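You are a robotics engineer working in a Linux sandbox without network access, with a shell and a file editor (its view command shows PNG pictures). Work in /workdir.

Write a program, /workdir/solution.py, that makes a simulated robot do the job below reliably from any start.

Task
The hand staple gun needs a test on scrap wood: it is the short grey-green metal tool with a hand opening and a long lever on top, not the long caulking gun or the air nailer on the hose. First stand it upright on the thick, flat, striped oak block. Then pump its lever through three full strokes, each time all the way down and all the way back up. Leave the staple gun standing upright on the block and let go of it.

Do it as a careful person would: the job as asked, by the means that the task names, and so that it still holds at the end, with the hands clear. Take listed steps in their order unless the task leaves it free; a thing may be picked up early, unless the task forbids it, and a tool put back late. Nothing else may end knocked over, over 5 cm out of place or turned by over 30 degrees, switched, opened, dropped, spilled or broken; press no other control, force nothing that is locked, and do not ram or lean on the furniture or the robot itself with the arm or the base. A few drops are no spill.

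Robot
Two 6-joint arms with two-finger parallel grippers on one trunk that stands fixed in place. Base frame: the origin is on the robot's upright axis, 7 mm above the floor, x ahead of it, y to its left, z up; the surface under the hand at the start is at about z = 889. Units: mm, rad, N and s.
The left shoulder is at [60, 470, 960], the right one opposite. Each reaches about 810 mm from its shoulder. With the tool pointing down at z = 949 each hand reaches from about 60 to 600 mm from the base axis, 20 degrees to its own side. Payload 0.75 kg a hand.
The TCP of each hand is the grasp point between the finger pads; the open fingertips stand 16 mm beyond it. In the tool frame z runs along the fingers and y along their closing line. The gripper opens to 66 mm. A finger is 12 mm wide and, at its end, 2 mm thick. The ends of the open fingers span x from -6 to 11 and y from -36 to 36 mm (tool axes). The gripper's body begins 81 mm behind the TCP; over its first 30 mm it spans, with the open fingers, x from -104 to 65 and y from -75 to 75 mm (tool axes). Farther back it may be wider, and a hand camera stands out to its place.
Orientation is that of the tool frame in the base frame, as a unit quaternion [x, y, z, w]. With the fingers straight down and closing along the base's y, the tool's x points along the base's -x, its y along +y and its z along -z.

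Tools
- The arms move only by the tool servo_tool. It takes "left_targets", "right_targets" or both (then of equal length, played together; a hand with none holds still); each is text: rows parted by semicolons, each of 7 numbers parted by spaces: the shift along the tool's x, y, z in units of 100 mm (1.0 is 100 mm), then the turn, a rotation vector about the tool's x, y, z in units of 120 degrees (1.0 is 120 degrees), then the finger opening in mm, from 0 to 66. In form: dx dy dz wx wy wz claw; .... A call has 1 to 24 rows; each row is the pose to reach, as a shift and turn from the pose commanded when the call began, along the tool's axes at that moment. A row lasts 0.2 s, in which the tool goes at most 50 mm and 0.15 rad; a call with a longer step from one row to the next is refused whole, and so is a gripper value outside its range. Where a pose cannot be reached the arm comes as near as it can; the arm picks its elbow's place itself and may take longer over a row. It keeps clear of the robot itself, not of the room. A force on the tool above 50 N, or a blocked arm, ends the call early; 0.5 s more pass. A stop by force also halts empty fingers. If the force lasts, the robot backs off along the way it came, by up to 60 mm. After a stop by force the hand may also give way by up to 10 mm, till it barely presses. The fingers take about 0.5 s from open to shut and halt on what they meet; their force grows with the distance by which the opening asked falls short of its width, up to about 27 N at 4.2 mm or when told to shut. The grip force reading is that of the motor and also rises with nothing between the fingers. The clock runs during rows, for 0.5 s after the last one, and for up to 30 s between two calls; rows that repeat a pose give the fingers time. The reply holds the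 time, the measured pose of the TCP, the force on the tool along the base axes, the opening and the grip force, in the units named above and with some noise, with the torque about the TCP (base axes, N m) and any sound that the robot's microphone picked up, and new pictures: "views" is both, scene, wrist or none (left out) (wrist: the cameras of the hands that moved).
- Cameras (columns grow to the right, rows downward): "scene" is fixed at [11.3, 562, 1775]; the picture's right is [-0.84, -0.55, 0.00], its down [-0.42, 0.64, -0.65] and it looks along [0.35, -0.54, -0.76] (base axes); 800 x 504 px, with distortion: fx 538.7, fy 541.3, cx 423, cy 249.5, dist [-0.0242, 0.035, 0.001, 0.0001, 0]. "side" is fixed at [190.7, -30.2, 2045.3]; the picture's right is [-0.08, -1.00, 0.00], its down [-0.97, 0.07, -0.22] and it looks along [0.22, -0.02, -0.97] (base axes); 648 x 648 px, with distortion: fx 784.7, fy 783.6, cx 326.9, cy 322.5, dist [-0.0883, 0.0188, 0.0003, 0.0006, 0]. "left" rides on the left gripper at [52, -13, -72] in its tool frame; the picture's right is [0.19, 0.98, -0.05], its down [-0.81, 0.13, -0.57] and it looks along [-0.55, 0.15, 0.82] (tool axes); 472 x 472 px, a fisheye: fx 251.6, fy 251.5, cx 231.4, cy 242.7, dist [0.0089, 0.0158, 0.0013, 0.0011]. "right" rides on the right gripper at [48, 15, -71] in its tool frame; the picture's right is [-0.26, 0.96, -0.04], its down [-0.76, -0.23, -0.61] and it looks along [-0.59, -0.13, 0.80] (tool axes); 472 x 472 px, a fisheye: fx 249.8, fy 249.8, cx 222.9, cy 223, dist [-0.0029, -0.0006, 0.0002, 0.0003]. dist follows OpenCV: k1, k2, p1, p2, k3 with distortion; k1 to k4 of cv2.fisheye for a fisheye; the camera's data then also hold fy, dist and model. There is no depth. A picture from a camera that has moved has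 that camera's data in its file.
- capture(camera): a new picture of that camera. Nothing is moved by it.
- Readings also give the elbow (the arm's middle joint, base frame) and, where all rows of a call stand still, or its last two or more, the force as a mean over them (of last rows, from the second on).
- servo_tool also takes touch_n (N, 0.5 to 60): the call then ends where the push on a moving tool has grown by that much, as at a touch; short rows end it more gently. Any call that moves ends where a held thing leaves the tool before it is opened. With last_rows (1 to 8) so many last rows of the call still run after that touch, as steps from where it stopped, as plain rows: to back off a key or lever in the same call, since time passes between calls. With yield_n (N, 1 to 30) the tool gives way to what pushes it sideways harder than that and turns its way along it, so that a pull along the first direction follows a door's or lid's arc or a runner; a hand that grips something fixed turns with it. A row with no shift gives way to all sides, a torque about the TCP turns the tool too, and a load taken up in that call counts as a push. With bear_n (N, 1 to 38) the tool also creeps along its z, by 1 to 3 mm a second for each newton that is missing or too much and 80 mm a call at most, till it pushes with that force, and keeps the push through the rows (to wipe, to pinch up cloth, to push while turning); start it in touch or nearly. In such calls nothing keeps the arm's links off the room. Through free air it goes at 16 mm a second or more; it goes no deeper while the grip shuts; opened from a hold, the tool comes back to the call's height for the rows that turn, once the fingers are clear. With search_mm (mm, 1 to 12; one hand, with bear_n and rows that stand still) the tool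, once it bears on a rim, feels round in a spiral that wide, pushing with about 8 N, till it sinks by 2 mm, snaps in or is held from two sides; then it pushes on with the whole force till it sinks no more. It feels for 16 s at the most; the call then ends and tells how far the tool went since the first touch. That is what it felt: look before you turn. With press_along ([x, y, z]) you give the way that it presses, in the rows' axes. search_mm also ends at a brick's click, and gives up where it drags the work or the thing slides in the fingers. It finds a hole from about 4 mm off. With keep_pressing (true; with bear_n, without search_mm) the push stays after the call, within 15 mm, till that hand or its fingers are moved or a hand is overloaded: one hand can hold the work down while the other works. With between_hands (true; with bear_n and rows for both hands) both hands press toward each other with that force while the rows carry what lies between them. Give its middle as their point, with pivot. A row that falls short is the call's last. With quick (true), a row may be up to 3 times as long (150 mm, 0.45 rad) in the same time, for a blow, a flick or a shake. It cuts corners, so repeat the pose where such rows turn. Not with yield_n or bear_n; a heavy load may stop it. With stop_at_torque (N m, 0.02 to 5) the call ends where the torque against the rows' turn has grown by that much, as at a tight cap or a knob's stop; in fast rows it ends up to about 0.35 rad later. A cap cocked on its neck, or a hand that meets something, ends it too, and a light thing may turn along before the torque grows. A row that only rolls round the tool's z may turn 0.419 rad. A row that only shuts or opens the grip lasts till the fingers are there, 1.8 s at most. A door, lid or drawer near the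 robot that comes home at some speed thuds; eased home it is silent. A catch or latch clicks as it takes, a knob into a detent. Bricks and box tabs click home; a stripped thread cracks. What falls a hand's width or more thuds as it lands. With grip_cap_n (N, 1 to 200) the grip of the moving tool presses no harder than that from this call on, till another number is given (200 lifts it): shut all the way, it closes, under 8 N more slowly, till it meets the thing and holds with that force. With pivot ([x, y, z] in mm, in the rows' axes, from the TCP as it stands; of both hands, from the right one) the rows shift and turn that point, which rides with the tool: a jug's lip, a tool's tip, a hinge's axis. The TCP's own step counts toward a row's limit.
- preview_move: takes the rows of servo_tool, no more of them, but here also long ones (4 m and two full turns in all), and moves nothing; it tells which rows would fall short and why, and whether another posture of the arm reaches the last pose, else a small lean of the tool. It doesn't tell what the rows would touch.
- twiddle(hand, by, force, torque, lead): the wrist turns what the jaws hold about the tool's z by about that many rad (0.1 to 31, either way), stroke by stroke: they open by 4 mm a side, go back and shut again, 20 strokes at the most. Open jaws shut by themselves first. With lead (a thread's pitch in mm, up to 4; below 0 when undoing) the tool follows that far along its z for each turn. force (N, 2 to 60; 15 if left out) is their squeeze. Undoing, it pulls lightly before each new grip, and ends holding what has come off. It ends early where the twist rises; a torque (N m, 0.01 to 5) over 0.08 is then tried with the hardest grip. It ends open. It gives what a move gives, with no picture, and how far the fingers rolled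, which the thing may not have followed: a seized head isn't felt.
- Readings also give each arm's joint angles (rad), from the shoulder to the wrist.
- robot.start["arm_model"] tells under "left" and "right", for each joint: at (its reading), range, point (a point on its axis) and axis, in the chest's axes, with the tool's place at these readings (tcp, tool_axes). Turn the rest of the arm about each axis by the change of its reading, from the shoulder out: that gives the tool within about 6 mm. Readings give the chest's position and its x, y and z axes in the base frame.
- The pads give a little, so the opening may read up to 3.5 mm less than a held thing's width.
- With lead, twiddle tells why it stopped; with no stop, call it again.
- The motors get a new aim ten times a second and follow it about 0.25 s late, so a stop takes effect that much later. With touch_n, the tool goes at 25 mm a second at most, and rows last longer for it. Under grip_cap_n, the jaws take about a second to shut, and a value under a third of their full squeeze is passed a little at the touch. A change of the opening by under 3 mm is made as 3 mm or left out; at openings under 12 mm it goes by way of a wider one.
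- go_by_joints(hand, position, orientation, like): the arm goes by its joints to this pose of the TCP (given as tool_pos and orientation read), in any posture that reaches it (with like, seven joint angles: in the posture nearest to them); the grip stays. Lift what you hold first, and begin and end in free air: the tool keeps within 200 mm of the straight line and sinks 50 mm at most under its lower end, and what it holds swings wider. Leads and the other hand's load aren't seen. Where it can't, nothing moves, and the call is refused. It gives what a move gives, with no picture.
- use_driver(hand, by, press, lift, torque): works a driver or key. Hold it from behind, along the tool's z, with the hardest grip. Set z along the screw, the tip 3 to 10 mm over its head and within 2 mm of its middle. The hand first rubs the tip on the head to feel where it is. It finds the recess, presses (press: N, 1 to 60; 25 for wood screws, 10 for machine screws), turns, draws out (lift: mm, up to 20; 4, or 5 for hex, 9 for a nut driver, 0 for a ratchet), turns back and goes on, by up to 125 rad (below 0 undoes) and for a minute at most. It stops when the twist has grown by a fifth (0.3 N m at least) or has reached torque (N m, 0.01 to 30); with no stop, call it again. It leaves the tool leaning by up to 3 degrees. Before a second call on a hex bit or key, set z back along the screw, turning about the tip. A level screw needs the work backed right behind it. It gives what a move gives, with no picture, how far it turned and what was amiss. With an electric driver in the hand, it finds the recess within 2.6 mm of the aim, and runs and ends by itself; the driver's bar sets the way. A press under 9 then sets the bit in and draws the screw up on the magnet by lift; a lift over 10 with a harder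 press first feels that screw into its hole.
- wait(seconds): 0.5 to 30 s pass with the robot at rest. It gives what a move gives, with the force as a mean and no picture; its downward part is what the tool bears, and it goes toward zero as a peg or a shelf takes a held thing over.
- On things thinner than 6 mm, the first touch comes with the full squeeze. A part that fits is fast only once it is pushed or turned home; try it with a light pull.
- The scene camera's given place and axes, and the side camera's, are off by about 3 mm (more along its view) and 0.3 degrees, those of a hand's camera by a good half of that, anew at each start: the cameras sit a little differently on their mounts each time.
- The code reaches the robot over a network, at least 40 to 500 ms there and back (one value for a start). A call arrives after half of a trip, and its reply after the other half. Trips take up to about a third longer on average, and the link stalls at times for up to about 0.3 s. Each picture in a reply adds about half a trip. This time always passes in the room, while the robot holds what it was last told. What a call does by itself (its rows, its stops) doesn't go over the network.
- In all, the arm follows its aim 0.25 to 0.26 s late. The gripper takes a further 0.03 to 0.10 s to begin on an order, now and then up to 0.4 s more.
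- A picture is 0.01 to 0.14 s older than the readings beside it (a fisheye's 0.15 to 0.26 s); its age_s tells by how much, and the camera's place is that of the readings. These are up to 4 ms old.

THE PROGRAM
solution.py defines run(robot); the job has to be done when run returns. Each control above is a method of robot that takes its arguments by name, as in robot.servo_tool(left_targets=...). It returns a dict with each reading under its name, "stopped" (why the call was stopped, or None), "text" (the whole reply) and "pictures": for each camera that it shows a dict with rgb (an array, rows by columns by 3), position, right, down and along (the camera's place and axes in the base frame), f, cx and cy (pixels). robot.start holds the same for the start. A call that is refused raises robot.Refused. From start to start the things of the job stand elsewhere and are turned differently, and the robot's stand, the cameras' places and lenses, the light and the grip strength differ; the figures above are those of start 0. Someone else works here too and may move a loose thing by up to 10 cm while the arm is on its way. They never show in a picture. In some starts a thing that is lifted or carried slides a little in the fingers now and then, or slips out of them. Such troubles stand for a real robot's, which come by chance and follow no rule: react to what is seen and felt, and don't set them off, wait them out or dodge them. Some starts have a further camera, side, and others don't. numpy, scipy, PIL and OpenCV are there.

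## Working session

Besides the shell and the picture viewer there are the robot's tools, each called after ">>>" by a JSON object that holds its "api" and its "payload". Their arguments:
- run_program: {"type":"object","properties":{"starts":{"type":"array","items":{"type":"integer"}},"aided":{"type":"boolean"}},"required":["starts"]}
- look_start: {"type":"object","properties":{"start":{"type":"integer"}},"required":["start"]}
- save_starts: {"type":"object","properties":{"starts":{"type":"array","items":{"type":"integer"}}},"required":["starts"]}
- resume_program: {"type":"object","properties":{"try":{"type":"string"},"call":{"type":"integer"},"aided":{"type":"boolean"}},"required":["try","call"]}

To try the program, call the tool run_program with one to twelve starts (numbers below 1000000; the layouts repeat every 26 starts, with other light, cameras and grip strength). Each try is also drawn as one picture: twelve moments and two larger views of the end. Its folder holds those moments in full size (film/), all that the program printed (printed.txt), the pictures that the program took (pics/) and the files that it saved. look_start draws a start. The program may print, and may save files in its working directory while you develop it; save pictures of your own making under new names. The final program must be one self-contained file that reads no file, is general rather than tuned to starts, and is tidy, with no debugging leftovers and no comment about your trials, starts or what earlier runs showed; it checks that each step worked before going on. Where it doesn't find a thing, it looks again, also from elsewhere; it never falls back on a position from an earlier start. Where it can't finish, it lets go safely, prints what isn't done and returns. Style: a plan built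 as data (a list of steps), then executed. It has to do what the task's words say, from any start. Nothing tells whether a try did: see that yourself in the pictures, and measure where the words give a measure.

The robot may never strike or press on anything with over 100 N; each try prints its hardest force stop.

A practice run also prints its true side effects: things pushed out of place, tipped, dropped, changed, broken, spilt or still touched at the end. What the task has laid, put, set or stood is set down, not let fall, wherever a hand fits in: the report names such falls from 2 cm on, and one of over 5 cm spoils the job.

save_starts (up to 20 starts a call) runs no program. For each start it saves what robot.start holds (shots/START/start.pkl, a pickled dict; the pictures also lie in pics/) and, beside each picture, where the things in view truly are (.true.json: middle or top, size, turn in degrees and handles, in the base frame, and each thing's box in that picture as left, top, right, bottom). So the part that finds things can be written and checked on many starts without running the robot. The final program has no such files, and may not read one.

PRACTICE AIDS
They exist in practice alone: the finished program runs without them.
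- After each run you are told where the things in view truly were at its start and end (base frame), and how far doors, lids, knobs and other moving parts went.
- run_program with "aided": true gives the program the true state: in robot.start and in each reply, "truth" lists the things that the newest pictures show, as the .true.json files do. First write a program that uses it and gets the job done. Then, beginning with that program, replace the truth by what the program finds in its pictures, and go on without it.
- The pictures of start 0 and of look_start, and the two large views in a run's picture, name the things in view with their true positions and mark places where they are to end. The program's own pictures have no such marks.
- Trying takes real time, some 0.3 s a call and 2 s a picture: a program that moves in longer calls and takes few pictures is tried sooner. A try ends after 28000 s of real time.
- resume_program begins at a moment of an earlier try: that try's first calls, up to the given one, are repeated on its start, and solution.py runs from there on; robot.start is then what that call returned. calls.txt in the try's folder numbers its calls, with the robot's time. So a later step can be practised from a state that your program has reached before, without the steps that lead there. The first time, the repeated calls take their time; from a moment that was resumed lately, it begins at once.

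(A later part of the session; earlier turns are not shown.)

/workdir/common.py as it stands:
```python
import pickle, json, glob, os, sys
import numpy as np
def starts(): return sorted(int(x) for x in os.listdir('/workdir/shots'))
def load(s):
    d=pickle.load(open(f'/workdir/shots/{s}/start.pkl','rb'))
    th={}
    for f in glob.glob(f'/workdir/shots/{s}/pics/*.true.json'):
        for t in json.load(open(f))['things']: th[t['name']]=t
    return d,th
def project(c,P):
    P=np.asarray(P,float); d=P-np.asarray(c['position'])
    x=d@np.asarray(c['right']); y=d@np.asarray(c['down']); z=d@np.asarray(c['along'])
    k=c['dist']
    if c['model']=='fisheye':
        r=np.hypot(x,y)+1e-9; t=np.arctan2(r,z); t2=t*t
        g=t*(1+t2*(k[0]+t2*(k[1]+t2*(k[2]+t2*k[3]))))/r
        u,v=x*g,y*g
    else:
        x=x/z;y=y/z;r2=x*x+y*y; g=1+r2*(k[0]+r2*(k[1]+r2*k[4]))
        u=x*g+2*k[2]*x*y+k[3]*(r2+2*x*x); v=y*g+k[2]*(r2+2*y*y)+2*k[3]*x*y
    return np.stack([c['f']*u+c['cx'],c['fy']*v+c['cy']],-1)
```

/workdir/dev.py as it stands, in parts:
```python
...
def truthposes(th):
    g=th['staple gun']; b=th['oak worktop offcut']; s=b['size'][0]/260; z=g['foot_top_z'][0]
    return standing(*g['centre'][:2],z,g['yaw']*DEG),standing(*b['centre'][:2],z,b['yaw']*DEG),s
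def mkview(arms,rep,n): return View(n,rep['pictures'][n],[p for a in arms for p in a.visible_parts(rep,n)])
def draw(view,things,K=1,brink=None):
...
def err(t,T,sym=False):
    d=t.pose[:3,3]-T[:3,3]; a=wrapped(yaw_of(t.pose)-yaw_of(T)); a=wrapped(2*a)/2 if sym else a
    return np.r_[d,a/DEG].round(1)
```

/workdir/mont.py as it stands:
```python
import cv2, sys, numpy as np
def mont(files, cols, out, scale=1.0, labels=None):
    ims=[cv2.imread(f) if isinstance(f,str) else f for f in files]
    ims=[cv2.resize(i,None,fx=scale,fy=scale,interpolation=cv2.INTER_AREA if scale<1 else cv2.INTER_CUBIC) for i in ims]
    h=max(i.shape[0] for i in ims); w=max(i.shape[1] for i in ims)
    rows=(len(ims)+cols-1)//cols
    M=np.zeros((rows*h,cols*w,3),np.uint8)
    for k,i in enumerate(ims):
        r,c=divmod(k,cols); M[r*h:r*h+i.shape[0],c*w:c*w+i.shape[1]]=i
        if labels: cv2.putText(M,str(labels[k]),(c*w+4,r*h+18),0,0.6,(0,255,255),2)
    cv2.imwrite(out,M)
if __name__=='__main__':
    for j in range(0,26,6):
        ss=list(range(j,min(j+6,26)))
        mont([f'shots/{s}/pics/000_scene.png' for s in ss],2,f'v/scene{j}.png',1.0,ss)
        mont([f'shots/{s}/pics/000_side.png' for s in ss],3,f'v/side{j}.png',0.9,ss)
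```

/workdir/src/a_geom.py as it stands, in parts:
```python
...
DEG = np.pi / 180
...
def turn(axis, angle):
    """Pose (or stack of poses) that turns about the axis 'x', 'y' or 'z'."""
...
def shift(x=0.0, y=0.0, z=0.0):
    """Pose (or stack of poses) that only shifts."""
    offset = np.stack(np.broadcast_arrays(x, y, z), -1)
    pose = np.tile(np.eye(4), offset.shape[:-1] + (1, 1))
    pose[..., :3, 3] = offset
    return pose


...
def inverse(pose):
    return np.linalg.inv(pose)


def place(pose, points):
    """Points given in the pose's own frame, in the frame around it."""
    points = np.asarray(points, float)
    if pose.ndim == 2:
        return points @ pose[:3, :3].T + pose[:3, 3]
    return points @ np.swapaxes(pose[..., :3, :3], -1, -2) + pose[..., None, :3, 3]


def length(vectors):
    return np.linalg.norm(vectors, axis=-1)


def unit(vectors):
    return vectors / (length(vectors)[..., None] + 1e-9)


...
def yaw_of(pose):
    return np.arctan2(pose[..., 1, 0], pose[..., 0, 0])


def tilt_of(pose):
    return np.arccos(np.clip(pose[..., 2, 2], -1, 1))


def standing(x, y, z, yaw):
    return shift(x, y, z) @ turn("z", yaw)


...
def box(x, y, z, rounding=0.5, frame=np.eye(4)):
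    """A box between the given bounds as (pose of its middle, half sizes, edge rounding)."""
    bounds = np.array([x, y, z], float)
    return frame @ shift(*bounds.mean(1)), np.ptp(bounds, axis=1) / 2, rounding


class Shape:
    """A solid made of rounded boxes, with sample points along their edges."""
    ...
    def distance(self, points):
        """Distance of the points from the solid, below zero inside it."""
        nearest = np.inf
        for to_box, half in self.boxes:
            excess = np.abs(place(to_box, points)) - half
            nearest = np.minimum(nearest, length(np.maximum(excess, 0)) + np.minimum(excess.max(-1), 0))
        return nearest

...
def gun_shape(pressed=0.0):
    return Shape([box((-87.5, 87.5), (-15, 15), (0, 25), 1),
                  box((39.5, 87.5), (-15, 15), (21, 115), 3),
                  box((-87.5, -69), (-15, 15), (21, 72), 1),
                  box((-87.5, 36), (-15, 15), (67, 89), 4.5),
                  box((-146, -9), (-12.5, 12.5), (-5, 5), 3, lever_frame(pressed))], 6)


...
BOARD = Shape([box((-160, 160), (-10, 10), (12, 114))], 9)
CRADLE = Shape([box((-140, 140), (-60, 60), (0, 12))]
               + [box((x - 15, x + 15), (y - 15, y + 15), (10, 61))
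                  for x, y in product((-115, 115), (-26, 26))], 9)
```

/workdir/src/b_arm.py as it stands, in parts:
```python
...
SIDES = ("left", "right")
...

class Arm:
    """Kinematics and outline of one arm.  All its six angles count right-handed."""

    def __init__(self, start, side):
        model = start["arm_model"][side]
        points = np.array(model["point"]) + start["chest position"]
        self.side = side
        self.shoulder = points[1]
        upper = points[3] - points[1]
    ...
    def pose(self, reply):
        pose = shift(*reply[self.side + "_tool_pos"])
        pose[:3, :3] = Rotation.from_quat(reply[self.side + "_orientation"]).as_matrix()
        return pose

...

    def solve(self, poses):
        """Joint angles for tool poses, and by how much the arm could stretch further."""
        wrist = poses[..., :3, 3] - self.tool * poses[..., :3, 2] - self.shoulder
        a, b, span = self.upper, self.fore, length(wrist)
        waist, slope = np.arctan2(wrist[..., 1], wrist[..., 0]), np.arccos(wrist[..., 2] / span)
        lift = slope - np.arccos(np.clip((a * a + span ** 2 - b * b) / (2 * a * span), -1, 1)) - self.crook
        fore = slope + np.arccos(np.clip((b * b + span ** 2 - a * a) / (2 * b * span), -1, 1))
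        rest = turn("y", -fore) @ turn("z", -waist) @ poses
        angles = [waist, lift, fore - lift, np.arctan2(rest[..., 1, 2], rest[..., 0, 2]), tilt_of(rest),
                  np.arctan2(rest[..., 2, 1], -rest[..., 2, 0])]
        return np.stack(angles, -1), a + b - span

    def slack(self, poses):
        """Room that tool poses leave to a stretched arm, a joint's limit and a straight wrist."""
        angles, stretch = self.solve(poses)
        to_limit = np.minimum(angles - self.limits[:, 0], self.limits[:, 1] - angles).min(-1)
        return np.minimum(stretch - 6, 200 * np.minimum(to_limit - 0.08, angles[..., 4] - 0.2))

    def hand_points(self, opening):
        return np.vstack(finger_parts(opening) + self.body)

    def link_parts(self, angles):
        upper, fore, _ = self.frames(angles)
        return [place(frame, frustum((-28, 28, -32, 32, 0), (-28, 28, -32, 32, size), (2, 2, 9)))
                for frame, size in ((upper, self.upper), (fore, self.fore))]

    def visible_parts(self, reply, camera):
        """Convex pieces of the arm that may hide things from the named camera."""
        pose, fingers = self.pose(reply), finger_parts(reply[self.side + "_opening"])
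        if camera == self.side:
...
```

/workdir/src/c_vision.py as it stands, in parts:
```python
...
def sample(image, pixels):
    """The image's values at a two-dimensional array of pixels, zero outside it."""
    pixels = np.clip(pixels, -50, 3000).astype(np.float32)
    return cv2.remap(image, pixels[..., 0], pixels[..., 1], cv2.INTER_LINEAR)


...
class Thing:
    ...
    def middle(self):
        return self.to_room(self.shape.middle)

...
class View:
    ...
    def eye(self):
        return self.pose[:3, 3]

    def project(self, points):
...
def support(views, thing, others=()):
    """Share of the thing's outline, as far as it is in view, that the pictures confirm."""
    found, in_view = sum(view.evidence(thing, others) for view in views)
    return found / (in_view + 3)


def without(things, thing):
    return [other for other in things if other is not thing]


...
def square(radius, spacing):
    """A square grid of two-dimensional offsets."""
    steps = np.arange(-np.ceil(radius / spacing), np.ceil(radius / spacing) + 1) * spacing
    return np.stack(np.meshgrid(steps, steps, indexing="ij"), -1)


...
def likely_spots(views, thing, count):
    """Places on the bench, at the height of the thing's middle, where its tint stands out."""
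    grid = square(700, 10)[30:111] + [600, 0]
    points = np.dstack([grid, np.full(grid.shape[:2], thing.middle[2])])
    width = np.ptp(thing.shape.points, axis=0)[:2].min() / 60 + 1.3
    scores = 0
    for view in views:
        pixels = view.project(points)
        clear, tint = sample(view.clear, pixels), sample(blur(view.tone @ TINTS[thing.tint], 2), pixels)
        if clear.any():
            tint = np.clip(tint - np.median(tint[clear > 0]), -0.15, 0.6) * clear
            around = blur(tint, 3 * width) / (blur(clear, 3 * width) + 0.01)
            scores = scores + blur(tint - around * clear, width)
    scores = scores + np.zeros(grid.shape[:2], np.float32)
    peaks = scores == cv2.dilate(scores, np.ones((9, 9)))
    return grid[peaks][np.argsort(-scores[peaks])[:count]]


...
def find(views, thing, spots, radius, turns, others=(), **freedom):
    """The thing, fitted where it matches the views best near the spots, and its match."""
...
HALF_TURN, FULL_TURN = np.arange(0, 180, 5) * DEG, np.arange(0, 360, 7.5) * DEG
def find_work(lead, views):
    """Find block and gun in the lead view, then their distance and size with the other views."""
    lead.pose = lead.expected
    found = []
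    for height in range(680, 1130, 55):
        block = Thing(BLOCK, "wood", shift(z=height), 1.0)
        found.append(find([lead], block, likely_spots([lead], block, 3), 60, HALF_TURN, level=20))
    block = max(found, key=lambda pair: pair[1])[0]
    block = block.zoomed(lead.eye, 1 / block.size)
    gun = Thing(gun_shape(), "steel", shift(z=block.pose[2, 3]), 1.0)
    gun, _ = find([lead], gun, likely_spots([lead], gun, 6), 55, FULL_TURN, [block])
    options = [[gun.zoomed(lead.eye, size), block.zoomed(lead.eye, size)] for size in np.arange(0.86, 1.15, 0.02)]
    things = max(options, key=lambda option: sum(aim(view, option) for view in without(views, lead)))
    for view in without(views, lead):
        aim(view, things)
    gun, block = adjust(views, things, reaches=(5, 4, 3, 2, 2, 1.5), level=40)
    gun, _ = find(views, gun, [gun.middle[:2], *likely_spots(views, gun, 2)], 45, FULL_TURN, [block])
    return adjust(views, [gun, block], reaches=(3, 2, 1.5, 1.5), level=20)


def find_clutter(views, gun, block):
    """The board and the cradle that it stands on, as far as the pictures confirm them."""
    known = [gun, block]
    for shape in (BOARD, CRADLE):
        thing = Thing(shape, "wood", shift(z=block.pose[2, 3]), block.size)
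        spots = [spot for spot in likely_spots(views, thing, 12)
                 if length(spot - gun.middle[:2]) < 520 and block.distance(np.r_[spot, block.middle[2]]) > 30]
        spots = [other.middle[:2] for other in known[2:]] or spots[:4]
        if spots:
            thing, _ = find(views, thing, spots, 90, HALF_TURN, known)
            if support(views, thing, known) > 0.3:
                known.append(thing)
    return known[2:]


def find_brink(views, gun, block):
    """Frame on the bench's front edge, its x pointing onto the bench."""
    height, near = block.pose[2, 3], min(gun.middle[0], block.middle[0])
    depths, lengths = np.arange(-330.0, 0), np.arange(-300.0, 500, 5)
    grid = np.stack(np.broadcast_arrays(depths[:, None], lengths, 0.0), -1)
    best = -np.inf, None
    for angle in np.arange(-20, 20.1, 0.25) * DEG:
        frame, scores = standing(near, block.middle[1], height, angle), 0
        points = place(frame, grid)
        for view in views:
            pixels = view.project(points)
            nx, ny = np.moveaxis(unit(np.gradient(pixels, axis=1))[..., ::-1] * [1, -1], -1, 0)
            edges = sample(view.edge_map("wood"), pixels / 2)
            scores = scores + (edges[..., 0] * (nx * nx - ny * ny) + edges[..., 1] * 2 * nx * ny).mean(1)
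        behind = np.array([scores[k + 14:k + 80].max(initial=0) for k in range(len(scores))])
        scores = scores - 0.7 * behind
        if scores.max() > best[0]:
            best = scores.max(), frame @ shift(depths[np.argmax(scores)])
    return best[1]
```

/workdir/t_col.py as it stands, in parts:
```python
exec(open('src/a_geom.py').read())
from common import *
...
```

View /workdir/v/a.png

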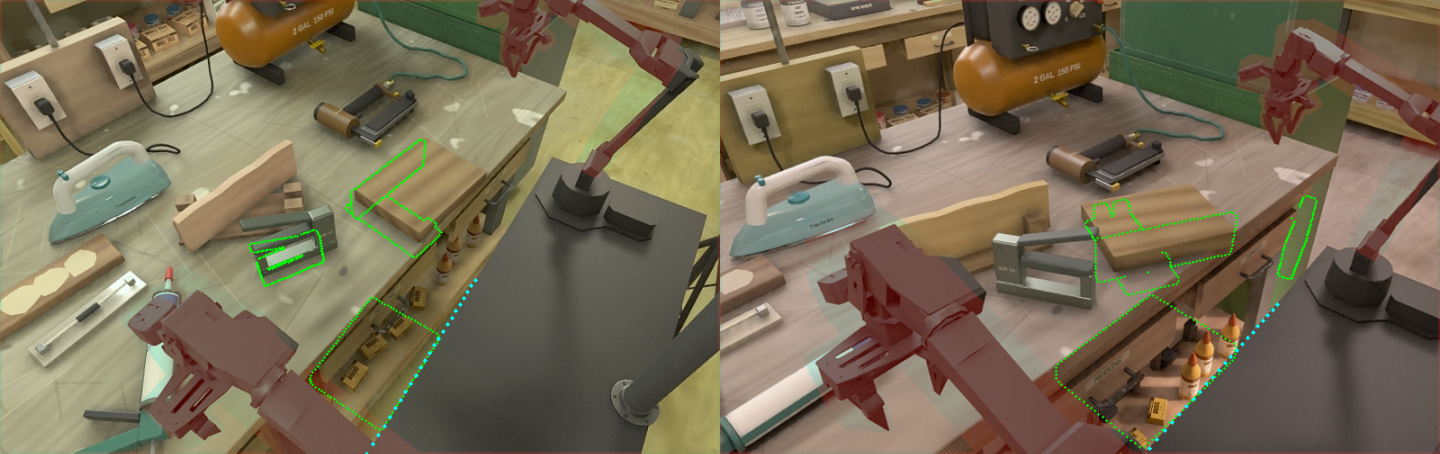

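```bash
cd /workdir && cat > t_w.py <<'E'
from dev import *
np.set_printoptions(precision=0)
for s in list(range(26))+[41]:
    d,th=load(s)
    if not th: continue
    if s==0: print(list(th))
    G,B,sc=truthposes(th)
    b=[t for n,t in th.items() if 'board' in n and abs(t['size'][0]/sc-320)<15]; c=[t for n,t in th.items() if 'cradle' in n]
    if b and c: b,c=b[0],c[0]; print(s,np.array(b['size'])/sc,(np.array(b['foot_top_z'])-G[2,3])/sc,b.get('tilt'),'b-g',np.array(b['centre'][:2])-G[:2,3],'b-c',np.array(b['centre'][:2])-c['centre'][:2],round(b['yaw']),round(c['yaw']))
E
python t_w.py
```

```text
['staple gun', 'oak worktop offcut', 'staple gun lever', 'caulking gun rod', 'caulking gun', 'caulking gun trigger', 'nailer magazine', 'nailer magazine catch', 'nailer safety nose']
```

```bash
cd /workdir && cat > t_w.py <<'E'
from dev import *
np.set_printoptions(precision=0)
A=[];b=[]
for s in (0,1,7,21):
    d,th=load(s); w=pickle.load(open(f'v/w{s}.pkl','rb')); p=w['brink'][:3,3]; e=np.array(d['pictures']['scene']['position'])
    n=unit(np.array([(p-e)[2],-(p-e)[0]])); A.append(n); b.append(n@p[[0,2]]); print(p,e,yaw_of(w['brink'])/DEG)
print(np.linalg.lstsq(A,b,rcond=None)[:2])
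ims=[]
for s,n in ((1,'scene'),(21,'scene'),(9,'side'),(15,'scene')):
    d,th=load(s); arms=[Arm(d,h) for h in SIDES]; v=mkview(arms,d,n)
    P=Thing(Shape([box((-170,170),(-580,580),(840,881))],15),'wood',np.eye(4),1)
    ims.append(draw(v,[P])[:504])
mont(ims,2,'v/a.png',0.7)
E
python t_w.py
```

```text
[179. 198. 813.] [  11.  562. 1775.] 0.25
[ 229. -221.  889.] [1114.  407. 1718.] 0.0
[143.  94. 926.] [-124.  639. 1664.] 0.0
[187. -35. 870.] [ 315. -564. 1817.] 0.0
(array([177., 837.]), array([41.]))
```

View /workdir/v/a.png

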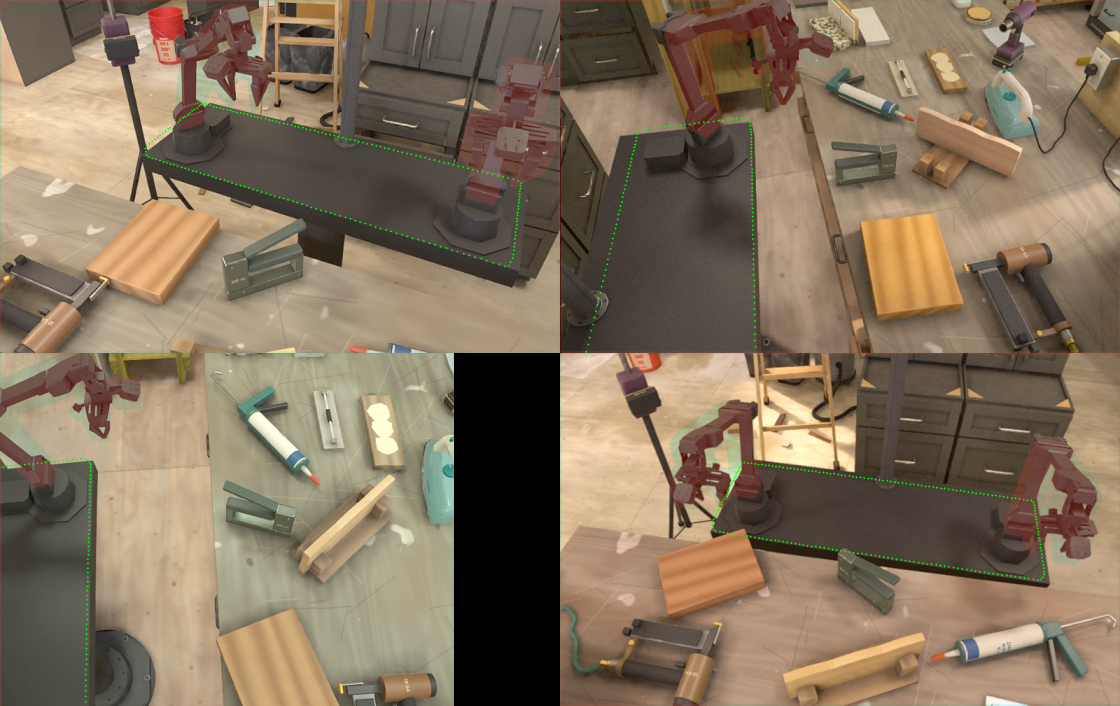

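```bash
cd /workdir && python - <<'E'
s=open('src/c_vision.py').read()
s=s.replace("likely_spots([lead], block, 3), 60","likely_spots([lead], block, 6), 60")
s=s.replace("grid = square(700, 10)[30:111] + [600, 0]","grid = square(700, 10)[38:106] + [600, 0]")
a=s.index("def find_clutter")
s=s[:a]+'''def find_brink(views, gun, block):
    """Frame on the bench's front edge, its x pointing onto the bench."""
    height, near = block.pose[2, 3], block.middle[0]
    depths, lengths = np.arange(-330.0, 0), np.arange(-250.0, 600, 5)
    grid = np.stack(np.broadcast_arrays(depths[:, None], lengths, 0.0), -1)
    edge_maps = []
    for view in views:
        pixels = view.project(STAND.points[unit(STAND.points - view.eye) @ view.pose[:3, 2] > 0.2]) / 2
        edge_maps.append(view.edge_map("wood").copy())
        if len(pixels) > 2 and not view.on_hand:
            cv2.fillConvexPoly(edge_maps[-1], cv2.convexHull(pixels.astype(np.int32)), 0)
    best = -np.inf, None
    for angle in np.arange(-20, 20.1, 0.25) * DEG:
        frame, scores = standing(near, block.middle[1], height, angle), 0
        points = place(frame, grid)
        for view, edge_map in zip(views, edge_maps):
            pixels = view.project(points)
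            nx, ny = np.moveaxis(unit(np.gradient(pixels, axis=1))[..., ::-1] * [1, -1], -1, 0)
            edges = sample(edge_map, pixels / 2)
            along = (edges[..., 0] * (nx * nx - ny * ny) + edges[..., 1] * 2 * nx * ny).mean(1)
            scores = scores + np.sqrt(np.maximum(along, 0) + 0.01)
        scores = scores - 0.5 * np.array([scores[min(k + 18, 300):k + 80].max() for k in range(len(scores))])
        scores[depths > place(inverse(frame), gun.middle)[0]] = -9
        if scores.max() > best[0]:
            best = scores.max(), frame @ shift(depths[np.argmax(scores)])
    return best[1]


def find_clutter(views, gun, block, brink):
    """The board and the cradle that it stands on, as far as the pictures confirm them."""
    known = [gun, block]
    around = gun.middle + np.pad(square(330, 110).reshape(-1, 2), ((0, 0), (0, 1)))
    spots = [spot[:2] for spot in around if place(inverse(brink), spot)[0] > 150
             and length(spot[:2] - block.middle[:2]) > 150 and 100 < length(spot - gun.middle) < 400]
    for shape in (BOARD, CRADLE):
        thing = Thing(shape, "wood", shift(z=block.pose[2, 3]), block.size)
        thing, _ = find(views, thing, spots, 57, HALF_TURN, known)
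        if support(views, thing, known) > 0.3:
            known.append(thing)
            spots = [thing.middle[:2]]
    return known[2:]
'''
open('src/c_vision.py','w').write(s)
s=open('src/a_geom.py').read()
s+="STAND = Shape([box((-260, 190), (-620, 620), (785, 860))], 20)\n"
open('src/a_geom.py','w').write(s)
E
cat > t_vis.py <<'E'
from dev import *
SIDE=os.environ.get('SIDE')=='1'
def getviews(f):
    D=pickle.load(open(f,'rb')); d=D['start']; arms=[Arm(d,h) for h in SIDES]
    views=[mkview(arms,d,n) for n in (('scene','side') if SIDE else ('scene',))]+[mkview(arms,D.get(n) or D['survey'],n) for n in SIDES]
    return views,{t['name']:t for r in D.values() if isinstance(r,dict) for t in r.get('truth',[])}
def one(f):
    s=int(f.split('start')[1].split('/')[0]); views,th=getviews(f); t0=time.time()
    for k,lead in enumerate(views):
        gun,block=find_work(lead,views)
        if min(support(views,gun,[block]),support(views,block,[gun]))>0.6: break
    t1=time.time()
    br=find_brink(views,gun,block); t2=time.time(); cl=find_clutter(views,gun,block,br); t3=time.time()
    o=f'{s} lead {k} t {t1-t0:.0f} {t2-t1:.0f} {t3-t2:.0f} sup '+str(np.array([support([v],t,without([gun,block],t)) for t in (gun,block) for v in views]))+str(np.array([support(views,t,without([gun,block,*cl],t)) for t in cl]))
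    if th:
        G,B,sc=truthposes(th); o+=f' gun {err(gun,G)} blk {err(block,B,1)} s {gun.size-sc:.3f}'
    pickle.dump(dict(gun=gun.pose,block=block.pose,size=gun.size,cl=[(c.shape is BOARD,c.pose) for c in cl],brink=br),open(f'v/w{s}.pkl','wb'))
    cv2.imwrite(f'v/o{s}.png',np.hstack([cv2.resize(draw(views[0],[gun,block,*cl],1,br),(476,300),interpolation=cv2.INTER_AREA),draw(views[-2],[gun,block,*cl],1,br)[:300]]))
    return s,o
if __name__=='__main__':
    from multiprocessing import Pool
    ss=[]
    for s,o in Pool(2).imap(one,sorted(f for p in sys.argv[1:] for f in glob.glob(f'runs/{p}/survey.pkl'))): print(o,flush=True); ss.append(s)
    mont([f'v/o{s}.png' for s in ss],2,'v/a.png',1.0,ss)
E
python t_vis.py '006*' '007*[0-4]'
```

```text
16 lead 0 t 8 2 5 sup [0.89 0.88 0.86 0.93 0.77 0.89][0.57 0.78] gun [-1.1  0.6  1.3 -0.2] blk [-0.6  1.1  1.3  0.3] s -0.009
24 lead 0 t 8 2 5 sup [0.84 0.85 0.79 0.87 0.88 0.93][0.77 0.73] gun [ 2.7  1.5 -2.2  0.3] blk [ 3.7  0.4 -2.2  0.7] s -0.005
3 lead 0 t 11 2 8 sup [0.84 0.85 0.81 0.92 0.85 0.88][0.48 0.76] gun [ 0.9  2.  -4.2 -0.2] blk [ 1.3  0.9 -4.2 -0.1] s -0.004
4 lead 0 t 20 2 7 sup [0.79 0.72 0.84 0.89 0.88 0.92][0.79 0.72] gun [ 1.3  1.  -0.9 -0.3] blk [ 1.3  0.7 -0.9 -0.6] s -0.002
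8 lead 0 t 8 2 6 sup [0.88 0.7  0.85 0.93 0.84 0.88][0.88 0.73] gun [-1.1  1.3  2.2  0.1] blk [0.  2.9 2.2 0.4] s -0.012
9 lead 0 t 10 2 6 sup [0.85 0.77 0.74 0.93 0.8  0.89][0.72 0.73] gun [ 1.6  1.4 -0.6  0.6] blk [ 3.3  1.4 -0.6  0.3] s -0.010
52 lead 0 t 9 2 7 sup [0.89 0.9  0.8  0.93 0.87 0.9 ][0.7  0.49] gun [ 6.1 -0.8 -4.5 -0.7] blk [ 5.2 -2.8 -4.5 -0.1] s -0.005
53 lead 0 t 9 2 5 sup [0.86 0.77 0.85 0.93 0.62 0.89][0.68 0.67] gun [ 6.2  5.7 -0.8  0.5] blk [ 5.3  3.5 -0.8  0.4] s -0.009
60 lead 0 t 9 2 6 sup [0.87 0.71 0.83 0.84 0.8  0.89][0.81 0.76] gun [-1.6 -0.   4.6 -0. ] blk [-1.9 -0.2  4.6  0.2] s -0.009
61 lead 0 t 9 2 6 sup [0.84 0.5  0.   0.92 0.24 0.85][0.73 0.71] gun [-2.   1.4 -4.2  0.9] blk [ 1.   3.  -4.2  0.5] s -0.008
64 lead 0 t 9 2 6 sup [0.89 0.83 0.69 0.93 0.85 0.9 ][0.61 0.34] gun [-0.6 -0.2  0.7 -0.1] blk [-1.8  1.5  0.7  0.2] s -0.006
73 lead 0 t 8 2 5 sup [0.89 0.86 0.86 0.94 0.84 0.87][0.76 0.6 ] gun [-4.6 -3.5 -1.6 -0.4] blk [-4.6 -2.8 -1.6  0.5] s -0.003
74 lead 0 t 9 2 7 sup [0.81 0.84 0.74 0.95 0.85 0.91][0.54 0.68] gun [-2.2 -3.9  0.   0.6] blk [-0.4 -3.   0.  -0.1] s -0.009
```

View /workdir/v/a.png

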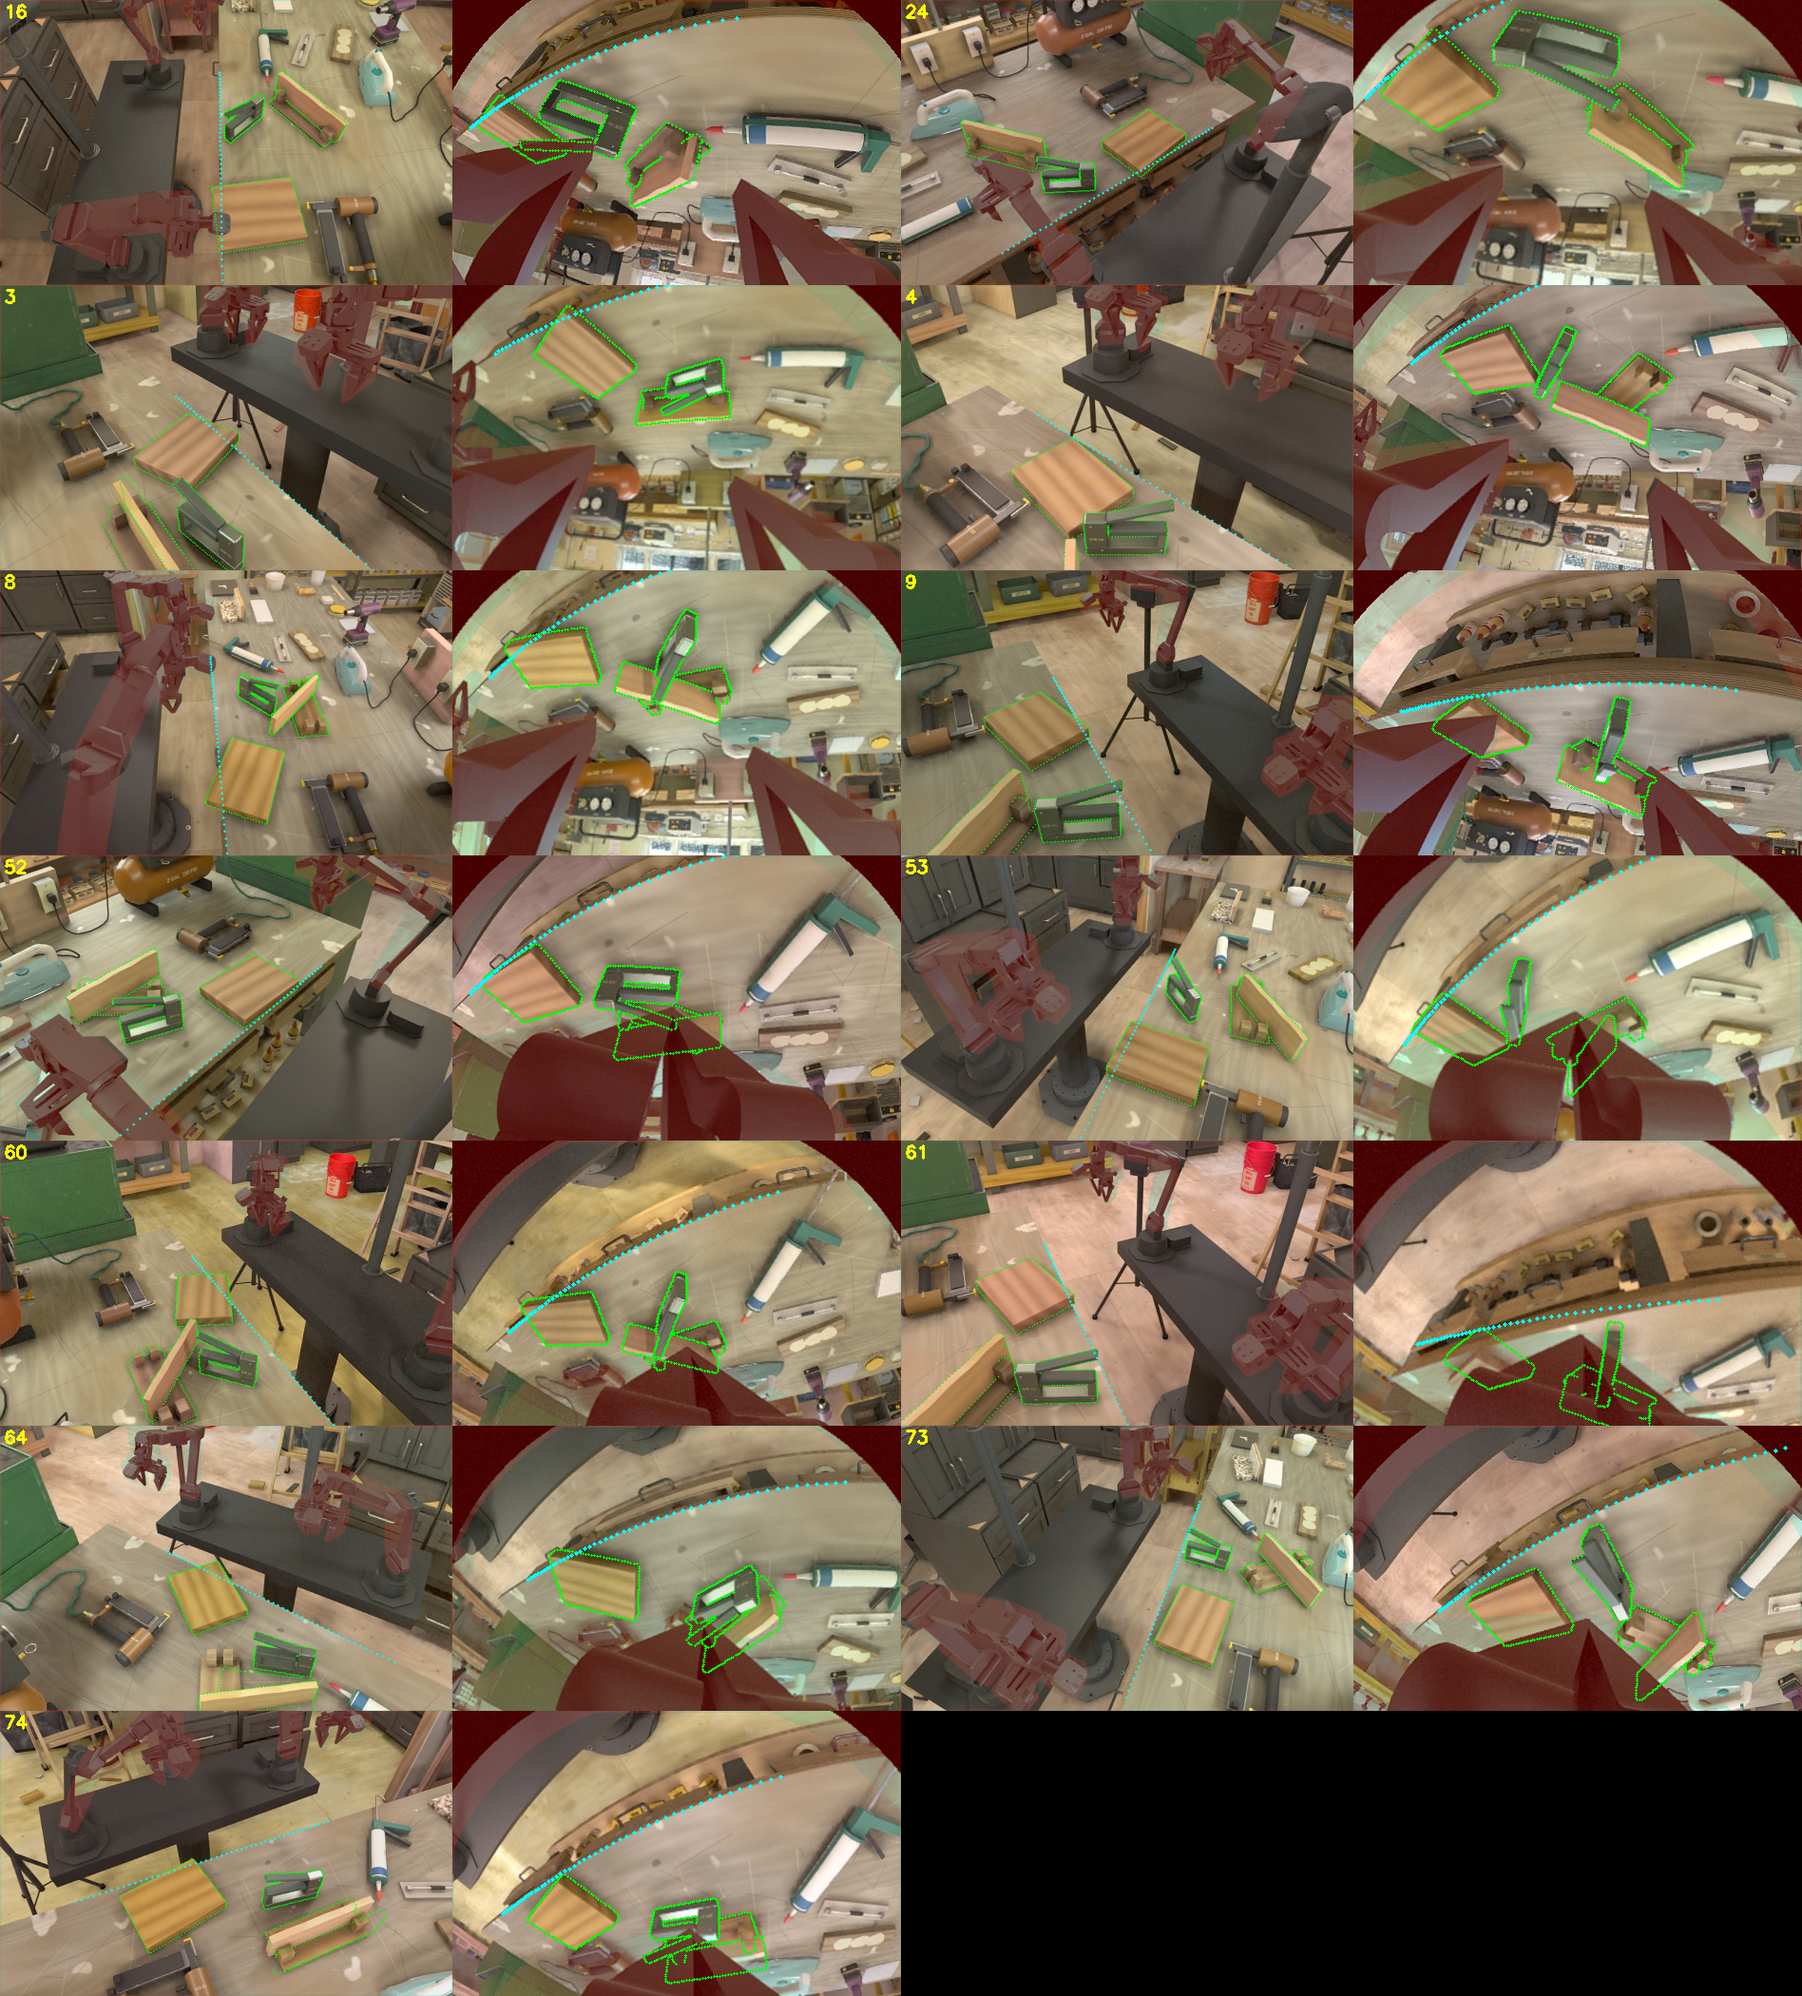

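```bash
cd /workdir
python - <<'E'
s=open('src/c_vision.py').read()
s=s.replace("            spots = [thing.middle[:2]]\n","            spots = thing.middle[:2] + list(product((-55, 55), repeat=2))\n")
open('src/c_vision.py','w').write(s)
E
cat > t_all.py <<'E'
from dev import *
def one(s):
    d,th=load(s); arms=[Arm(d,h) for h in SIDES]; views=[mkview(arms,d,n) for n in ('scene','side')]
    for k,lead in enumerate(views):
        gun,block=find_work(lead,views)
        if min(support(views,gun,[block]),support(views,block,[gun]))>0.6: break
    br=find_brink(views,gun,block); cl=find_clutter(views,gun,block,br)
    pickle.dump(dict(gun=gun.pose,block=block.pose,size=gun.size,cl=[(c.shape is BOARD,c.pose) for c in cl],brink=br),open(f'v/w{s}.pkl','wb'))
    cv2.imwrite(f'v/o{s}.png',draw(views[1],[gun,block,*cl],1,br))
    return f'{s}:{k}'+str(np.array([support(views,t,without([gun,block,*cl],t)) for t in (gun,block,*cl)]))
if __name__=='__main__':
    from multiprocessing import Pool
    print(*Pool(2).map(one,range(26)))
E
python t_all.py
```

```text
0:0[0.91 0.96 0.74 0.74] 1:0[0.9  0.93 0.88 0.68] 2:0[0.8  0.94 0.83 0.76] 3:0[0.78 0.96 0.62 0.73] 4:0[0.81 0.96 0.84 0.7 ] 5:0[0.87 0.93 0.9  0.68] 6:0[0.87 0.91 0.65 0.78] 7:1[0.85 0.94 0.77 0.77] 8:0[0.82 0.96 0.91 0.79] 9:0[0.87 0.93 0.71 0.79] 10:0[0.82 0.93 0.6  0.69] 11:0[0.8  0.96 0.47 0.76] 12:0[0.83 0.96 0.71 0.79] 13:0[0.89 0.94 0.61 0.82] 14:0[0.8  0.95 0.93 0.75] 15:0[0.85 0.93 0.75 0.69] 16:0[0.85 0.93 0.72 0.8 ] 17:0[0.81 0.96 0.91 0.72] 18:0[0.86 0.95 0.49 0.73] 19:0[0.87 0.96 0.79 0.78] 20:0[0.89 0.96 0.73 0.8 ] 21:0[0.91 0.96 0.74 0.83] 22:0[0.86 0.94 0.58 0.64] 23:0[0.84 0.96 0.69 0.64] 24:0[0.86 0.93 0.8  0.76] 25:0[0.83 0.95 0.79 0.71]
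```

```bash
cd /workdir && python - <<'E'
s=open('src/b_arm.py').read()
a=s.index("    def solve(self, poses):"); b=s.index("    def hand_points")
s=s[:a]+'''    def solve(self, poses):
        """Joint angles for tool poses."""
        wrist = poses[..., :3, 3] - self.tool * poses[..., :3, 2] - self.shoulder
        a, b, span = self.upper, self.fore, length(wrist)
        waist, slope = np.arctan2(wrist[..., 1], wrist[..., 0]), np.arccos(wrist[..., 2] / span)
        lift = slope - corner_angle(a, span, b) - self.crook
        fore = slope + corner_angle(b, span, a)
        rest = turn("y", -fore) @ turn("z", -waist) @ poses
        return np.stack([waist, lift, fore - lift, np.arctan2(rest[..., 1, 2], rest[..., 0, 2]), tilt_of(rest),
                         np.arctan2(rest[..., 2, 1], -rest[..., 2, 0])], -1)

    def within_reach(self, poses, reserve=5.0):
        """Tool poses leaned about the TCP just as far as the arm's length asks for, and that lean."""
        outward, along = poses[..., :3, 3] - self.shoulder, poses[..., :3, 2]
        allowed = corner_angle(length(outward), self.tool, self.upper + self.fore - reserve)
        lean = np.maximum(np.arccos(np.clip((unit(outward) * along).sum(-1), -1, 1)) - allowed, 0)
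        turns = Rotation.from_rotvec((unit(np.cross(along, outward)) * lean[..., None]).reshape(-1, 3))
        leaned = poses.copy()
        leaned[..., :3, :3] = turns.as_matrix().reshape(*lean.shape, 3, 3) @ poses[..., :3, :3]
        return leaned, lean

    def strain(self, poses):
        """The lean that tool poses need; infinite near a joint's limit or a straight wrist."""
        leaned, lean = self.within_reach(poses, 12.0)
        angles = self.solve(leaned)
        to_limit = np.minimum(angles - self.limits[:, 0], self.limits[:, 1] - angles).min(-1)
        return np.where((to_limit > 0.12) & (angles[..., 4] > 0.28), lean, np.inf)

'''+s[b:]
s=s.replace('''class Arm:''','''def corner_angle(first, second, opposite):
    """The angle between two sides of a triangle."""
    return np.arccos(np.clip((first ** 2 + second ** 2 - opposite ** 2) / (2 * first * second), -1, 1))


class Arm:''')
open('src/b_arm.py','w').write(s)
E
cat > t_w.py <<'E'
from dev import *
for s in (9,21):
    d,th=load(s); w=pickle.load(open(f'v/w{s}.pkl','rb')); size=w['size']; print(size,w['brink'][:3,3],yaw_of(w['brink'])/DEG)
    for side in SIDES[1:]:
        a=Arm(d,side); gun=Thing(gun_shape(),'steel',np.eye(4),size); body=np.vstack(a.body); print(side,a.body[0][4])
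        for x in (-78,-45,-10,8,26,68):
            z=109.5+(46.8-x)*np.tan(18*DEG) if x<40 else 100
            for flip in (0,np.pi):
                o=[]
                for p in range(-90,91,10):
                    P=shift(x*size,0,z*size)@turn('y',np.pi-p*DEG)@turn('z',flip)@shift(z=5)
                    pts=place(P,body); o.append('%3d%s'%(gun.distance(pts).min(),'_' if pts[:,2].min()<70 else ' '))
                print('%4d'%x,int(flip>0),''.join(o))
E
python t_w.py
```

```text
1.071900895421684 [ 552.52 -209.54  971.16] -2.0
right [ 47.89  10.75 -73.44]
 -78 0  -7_-16 -15  -5   3  26  47  66  66  65  63  62  60  59  59  59  60  59  51 
 -78 1  -5  -4  -4   1  16  29  42  54  63  66  63  62  60  59  59  59  60  59  59_
 -45 0 -16_-16_-16 -16  -4  17  39  58  49  40  33  29  29  28  25  23  23  23  15 
 -45 1 -10  -7  -5   1  16  29  42  54  63  55  48  41  33  28  25  23  23  23_ 24_
 -10 0 -16_-16_-13_ -2   6  19  36  53  47  35  21   7  -3  -2   0   2   0  -4  -9_
 -10 1 -15_-14 -13  -7   8  23  38  51  57  42  28  15   3   4   0   2   0_ -3_ -7_
   8 0  -9_ -3_  6_  9  15  27  40  54  47  35  21   7  -3  -5   0  -1  -4 -10  -9_
   8 1 -14_-12  -7  -3   2  17  31  45  55  36  19   3  -1   2   0  -1  -5_ -9_ -8_
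  26 0  10_ 12_ 14_ 21  30  35  44  54  47  35  21   7  -3  -5   0  -1  -9 -10_ -9_
  26 1  -4_  4_ 11  15  16  20  29  40  51  34  12  -1  -5   0   0  -9  -9_ -8_ -9_
  68 0  55_ 52_ 50_ 50_ 50  50  51  54  44  32  19   4  -1  -5  -2  -9 -10_ -7_-10_
  68 1  40_ 49_ 50_ 50  50  50  51  54  52  32  10  -2  -2  -4  -7  -9_ -8_ -8_-10_
0.9484976592910616 [408.2  -43.37 869.53] 3.5000000000000004
right [ 49.1   10.63 -67.29]
 -78 0 -14_-14_-14  -9   2  24  47  66  64  63  63  63  62  61  61  61  61  57  46 
 -78 1  -7   0  -2  -3  10  24  37  48  58  66  65  63  62  61  61  61  61  61_ 61_
 -45 0 -13_-14_-14_-14   0  14  36  53  46  39  34  32  31  31  31  29  29  24  15_
 -45 1  -8_-12  -9  -3  10  24  37  48  58  58  51  44  38  33  31  29  29_ 29_ 29_
 -10 0 -14_ -7_ -1_  2_ 13  26  40  53  42  29  16   2   0  -1   0   2   0  -8_ -7_
 -10 1 -14_-13_-13 -10   2  16  30  44  56  46  33  22  13  13   0   2_  0_ -2_ -1_
   8 0   0_  3_ 10_ 19_ 22  32  44  53  42  29  16   2  -2  -3   0   2  -8  -9_ -7_
   8 1 -13_ -9_ -2   1   3  12  25  38  51  40  25  11   3   4   0   2_  0_ -5_-11_
  26 0  17_ 18_ 21_ 26_ 34  41  48  53  42  29  16   2  -2  -3   0  -1  -9_ -9_ -5_
  26 1  -2_  6_ 13_ 18  20  22  28  37  46  35  16   0  -1   1   0  -1_ -5_ -4_ -6_
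  68 0  54_ 54_ 53_ 53_ 53_ 53  54  50  39  27  14   0  -4  -3  -1  -7_ -9_ -2_ -6_
  68 1  37_ 46_ 53_ 53_ 53  53  54  54  53  33  11  -1  -2  -4  -8_ -5_ -6_-11_-10_
```

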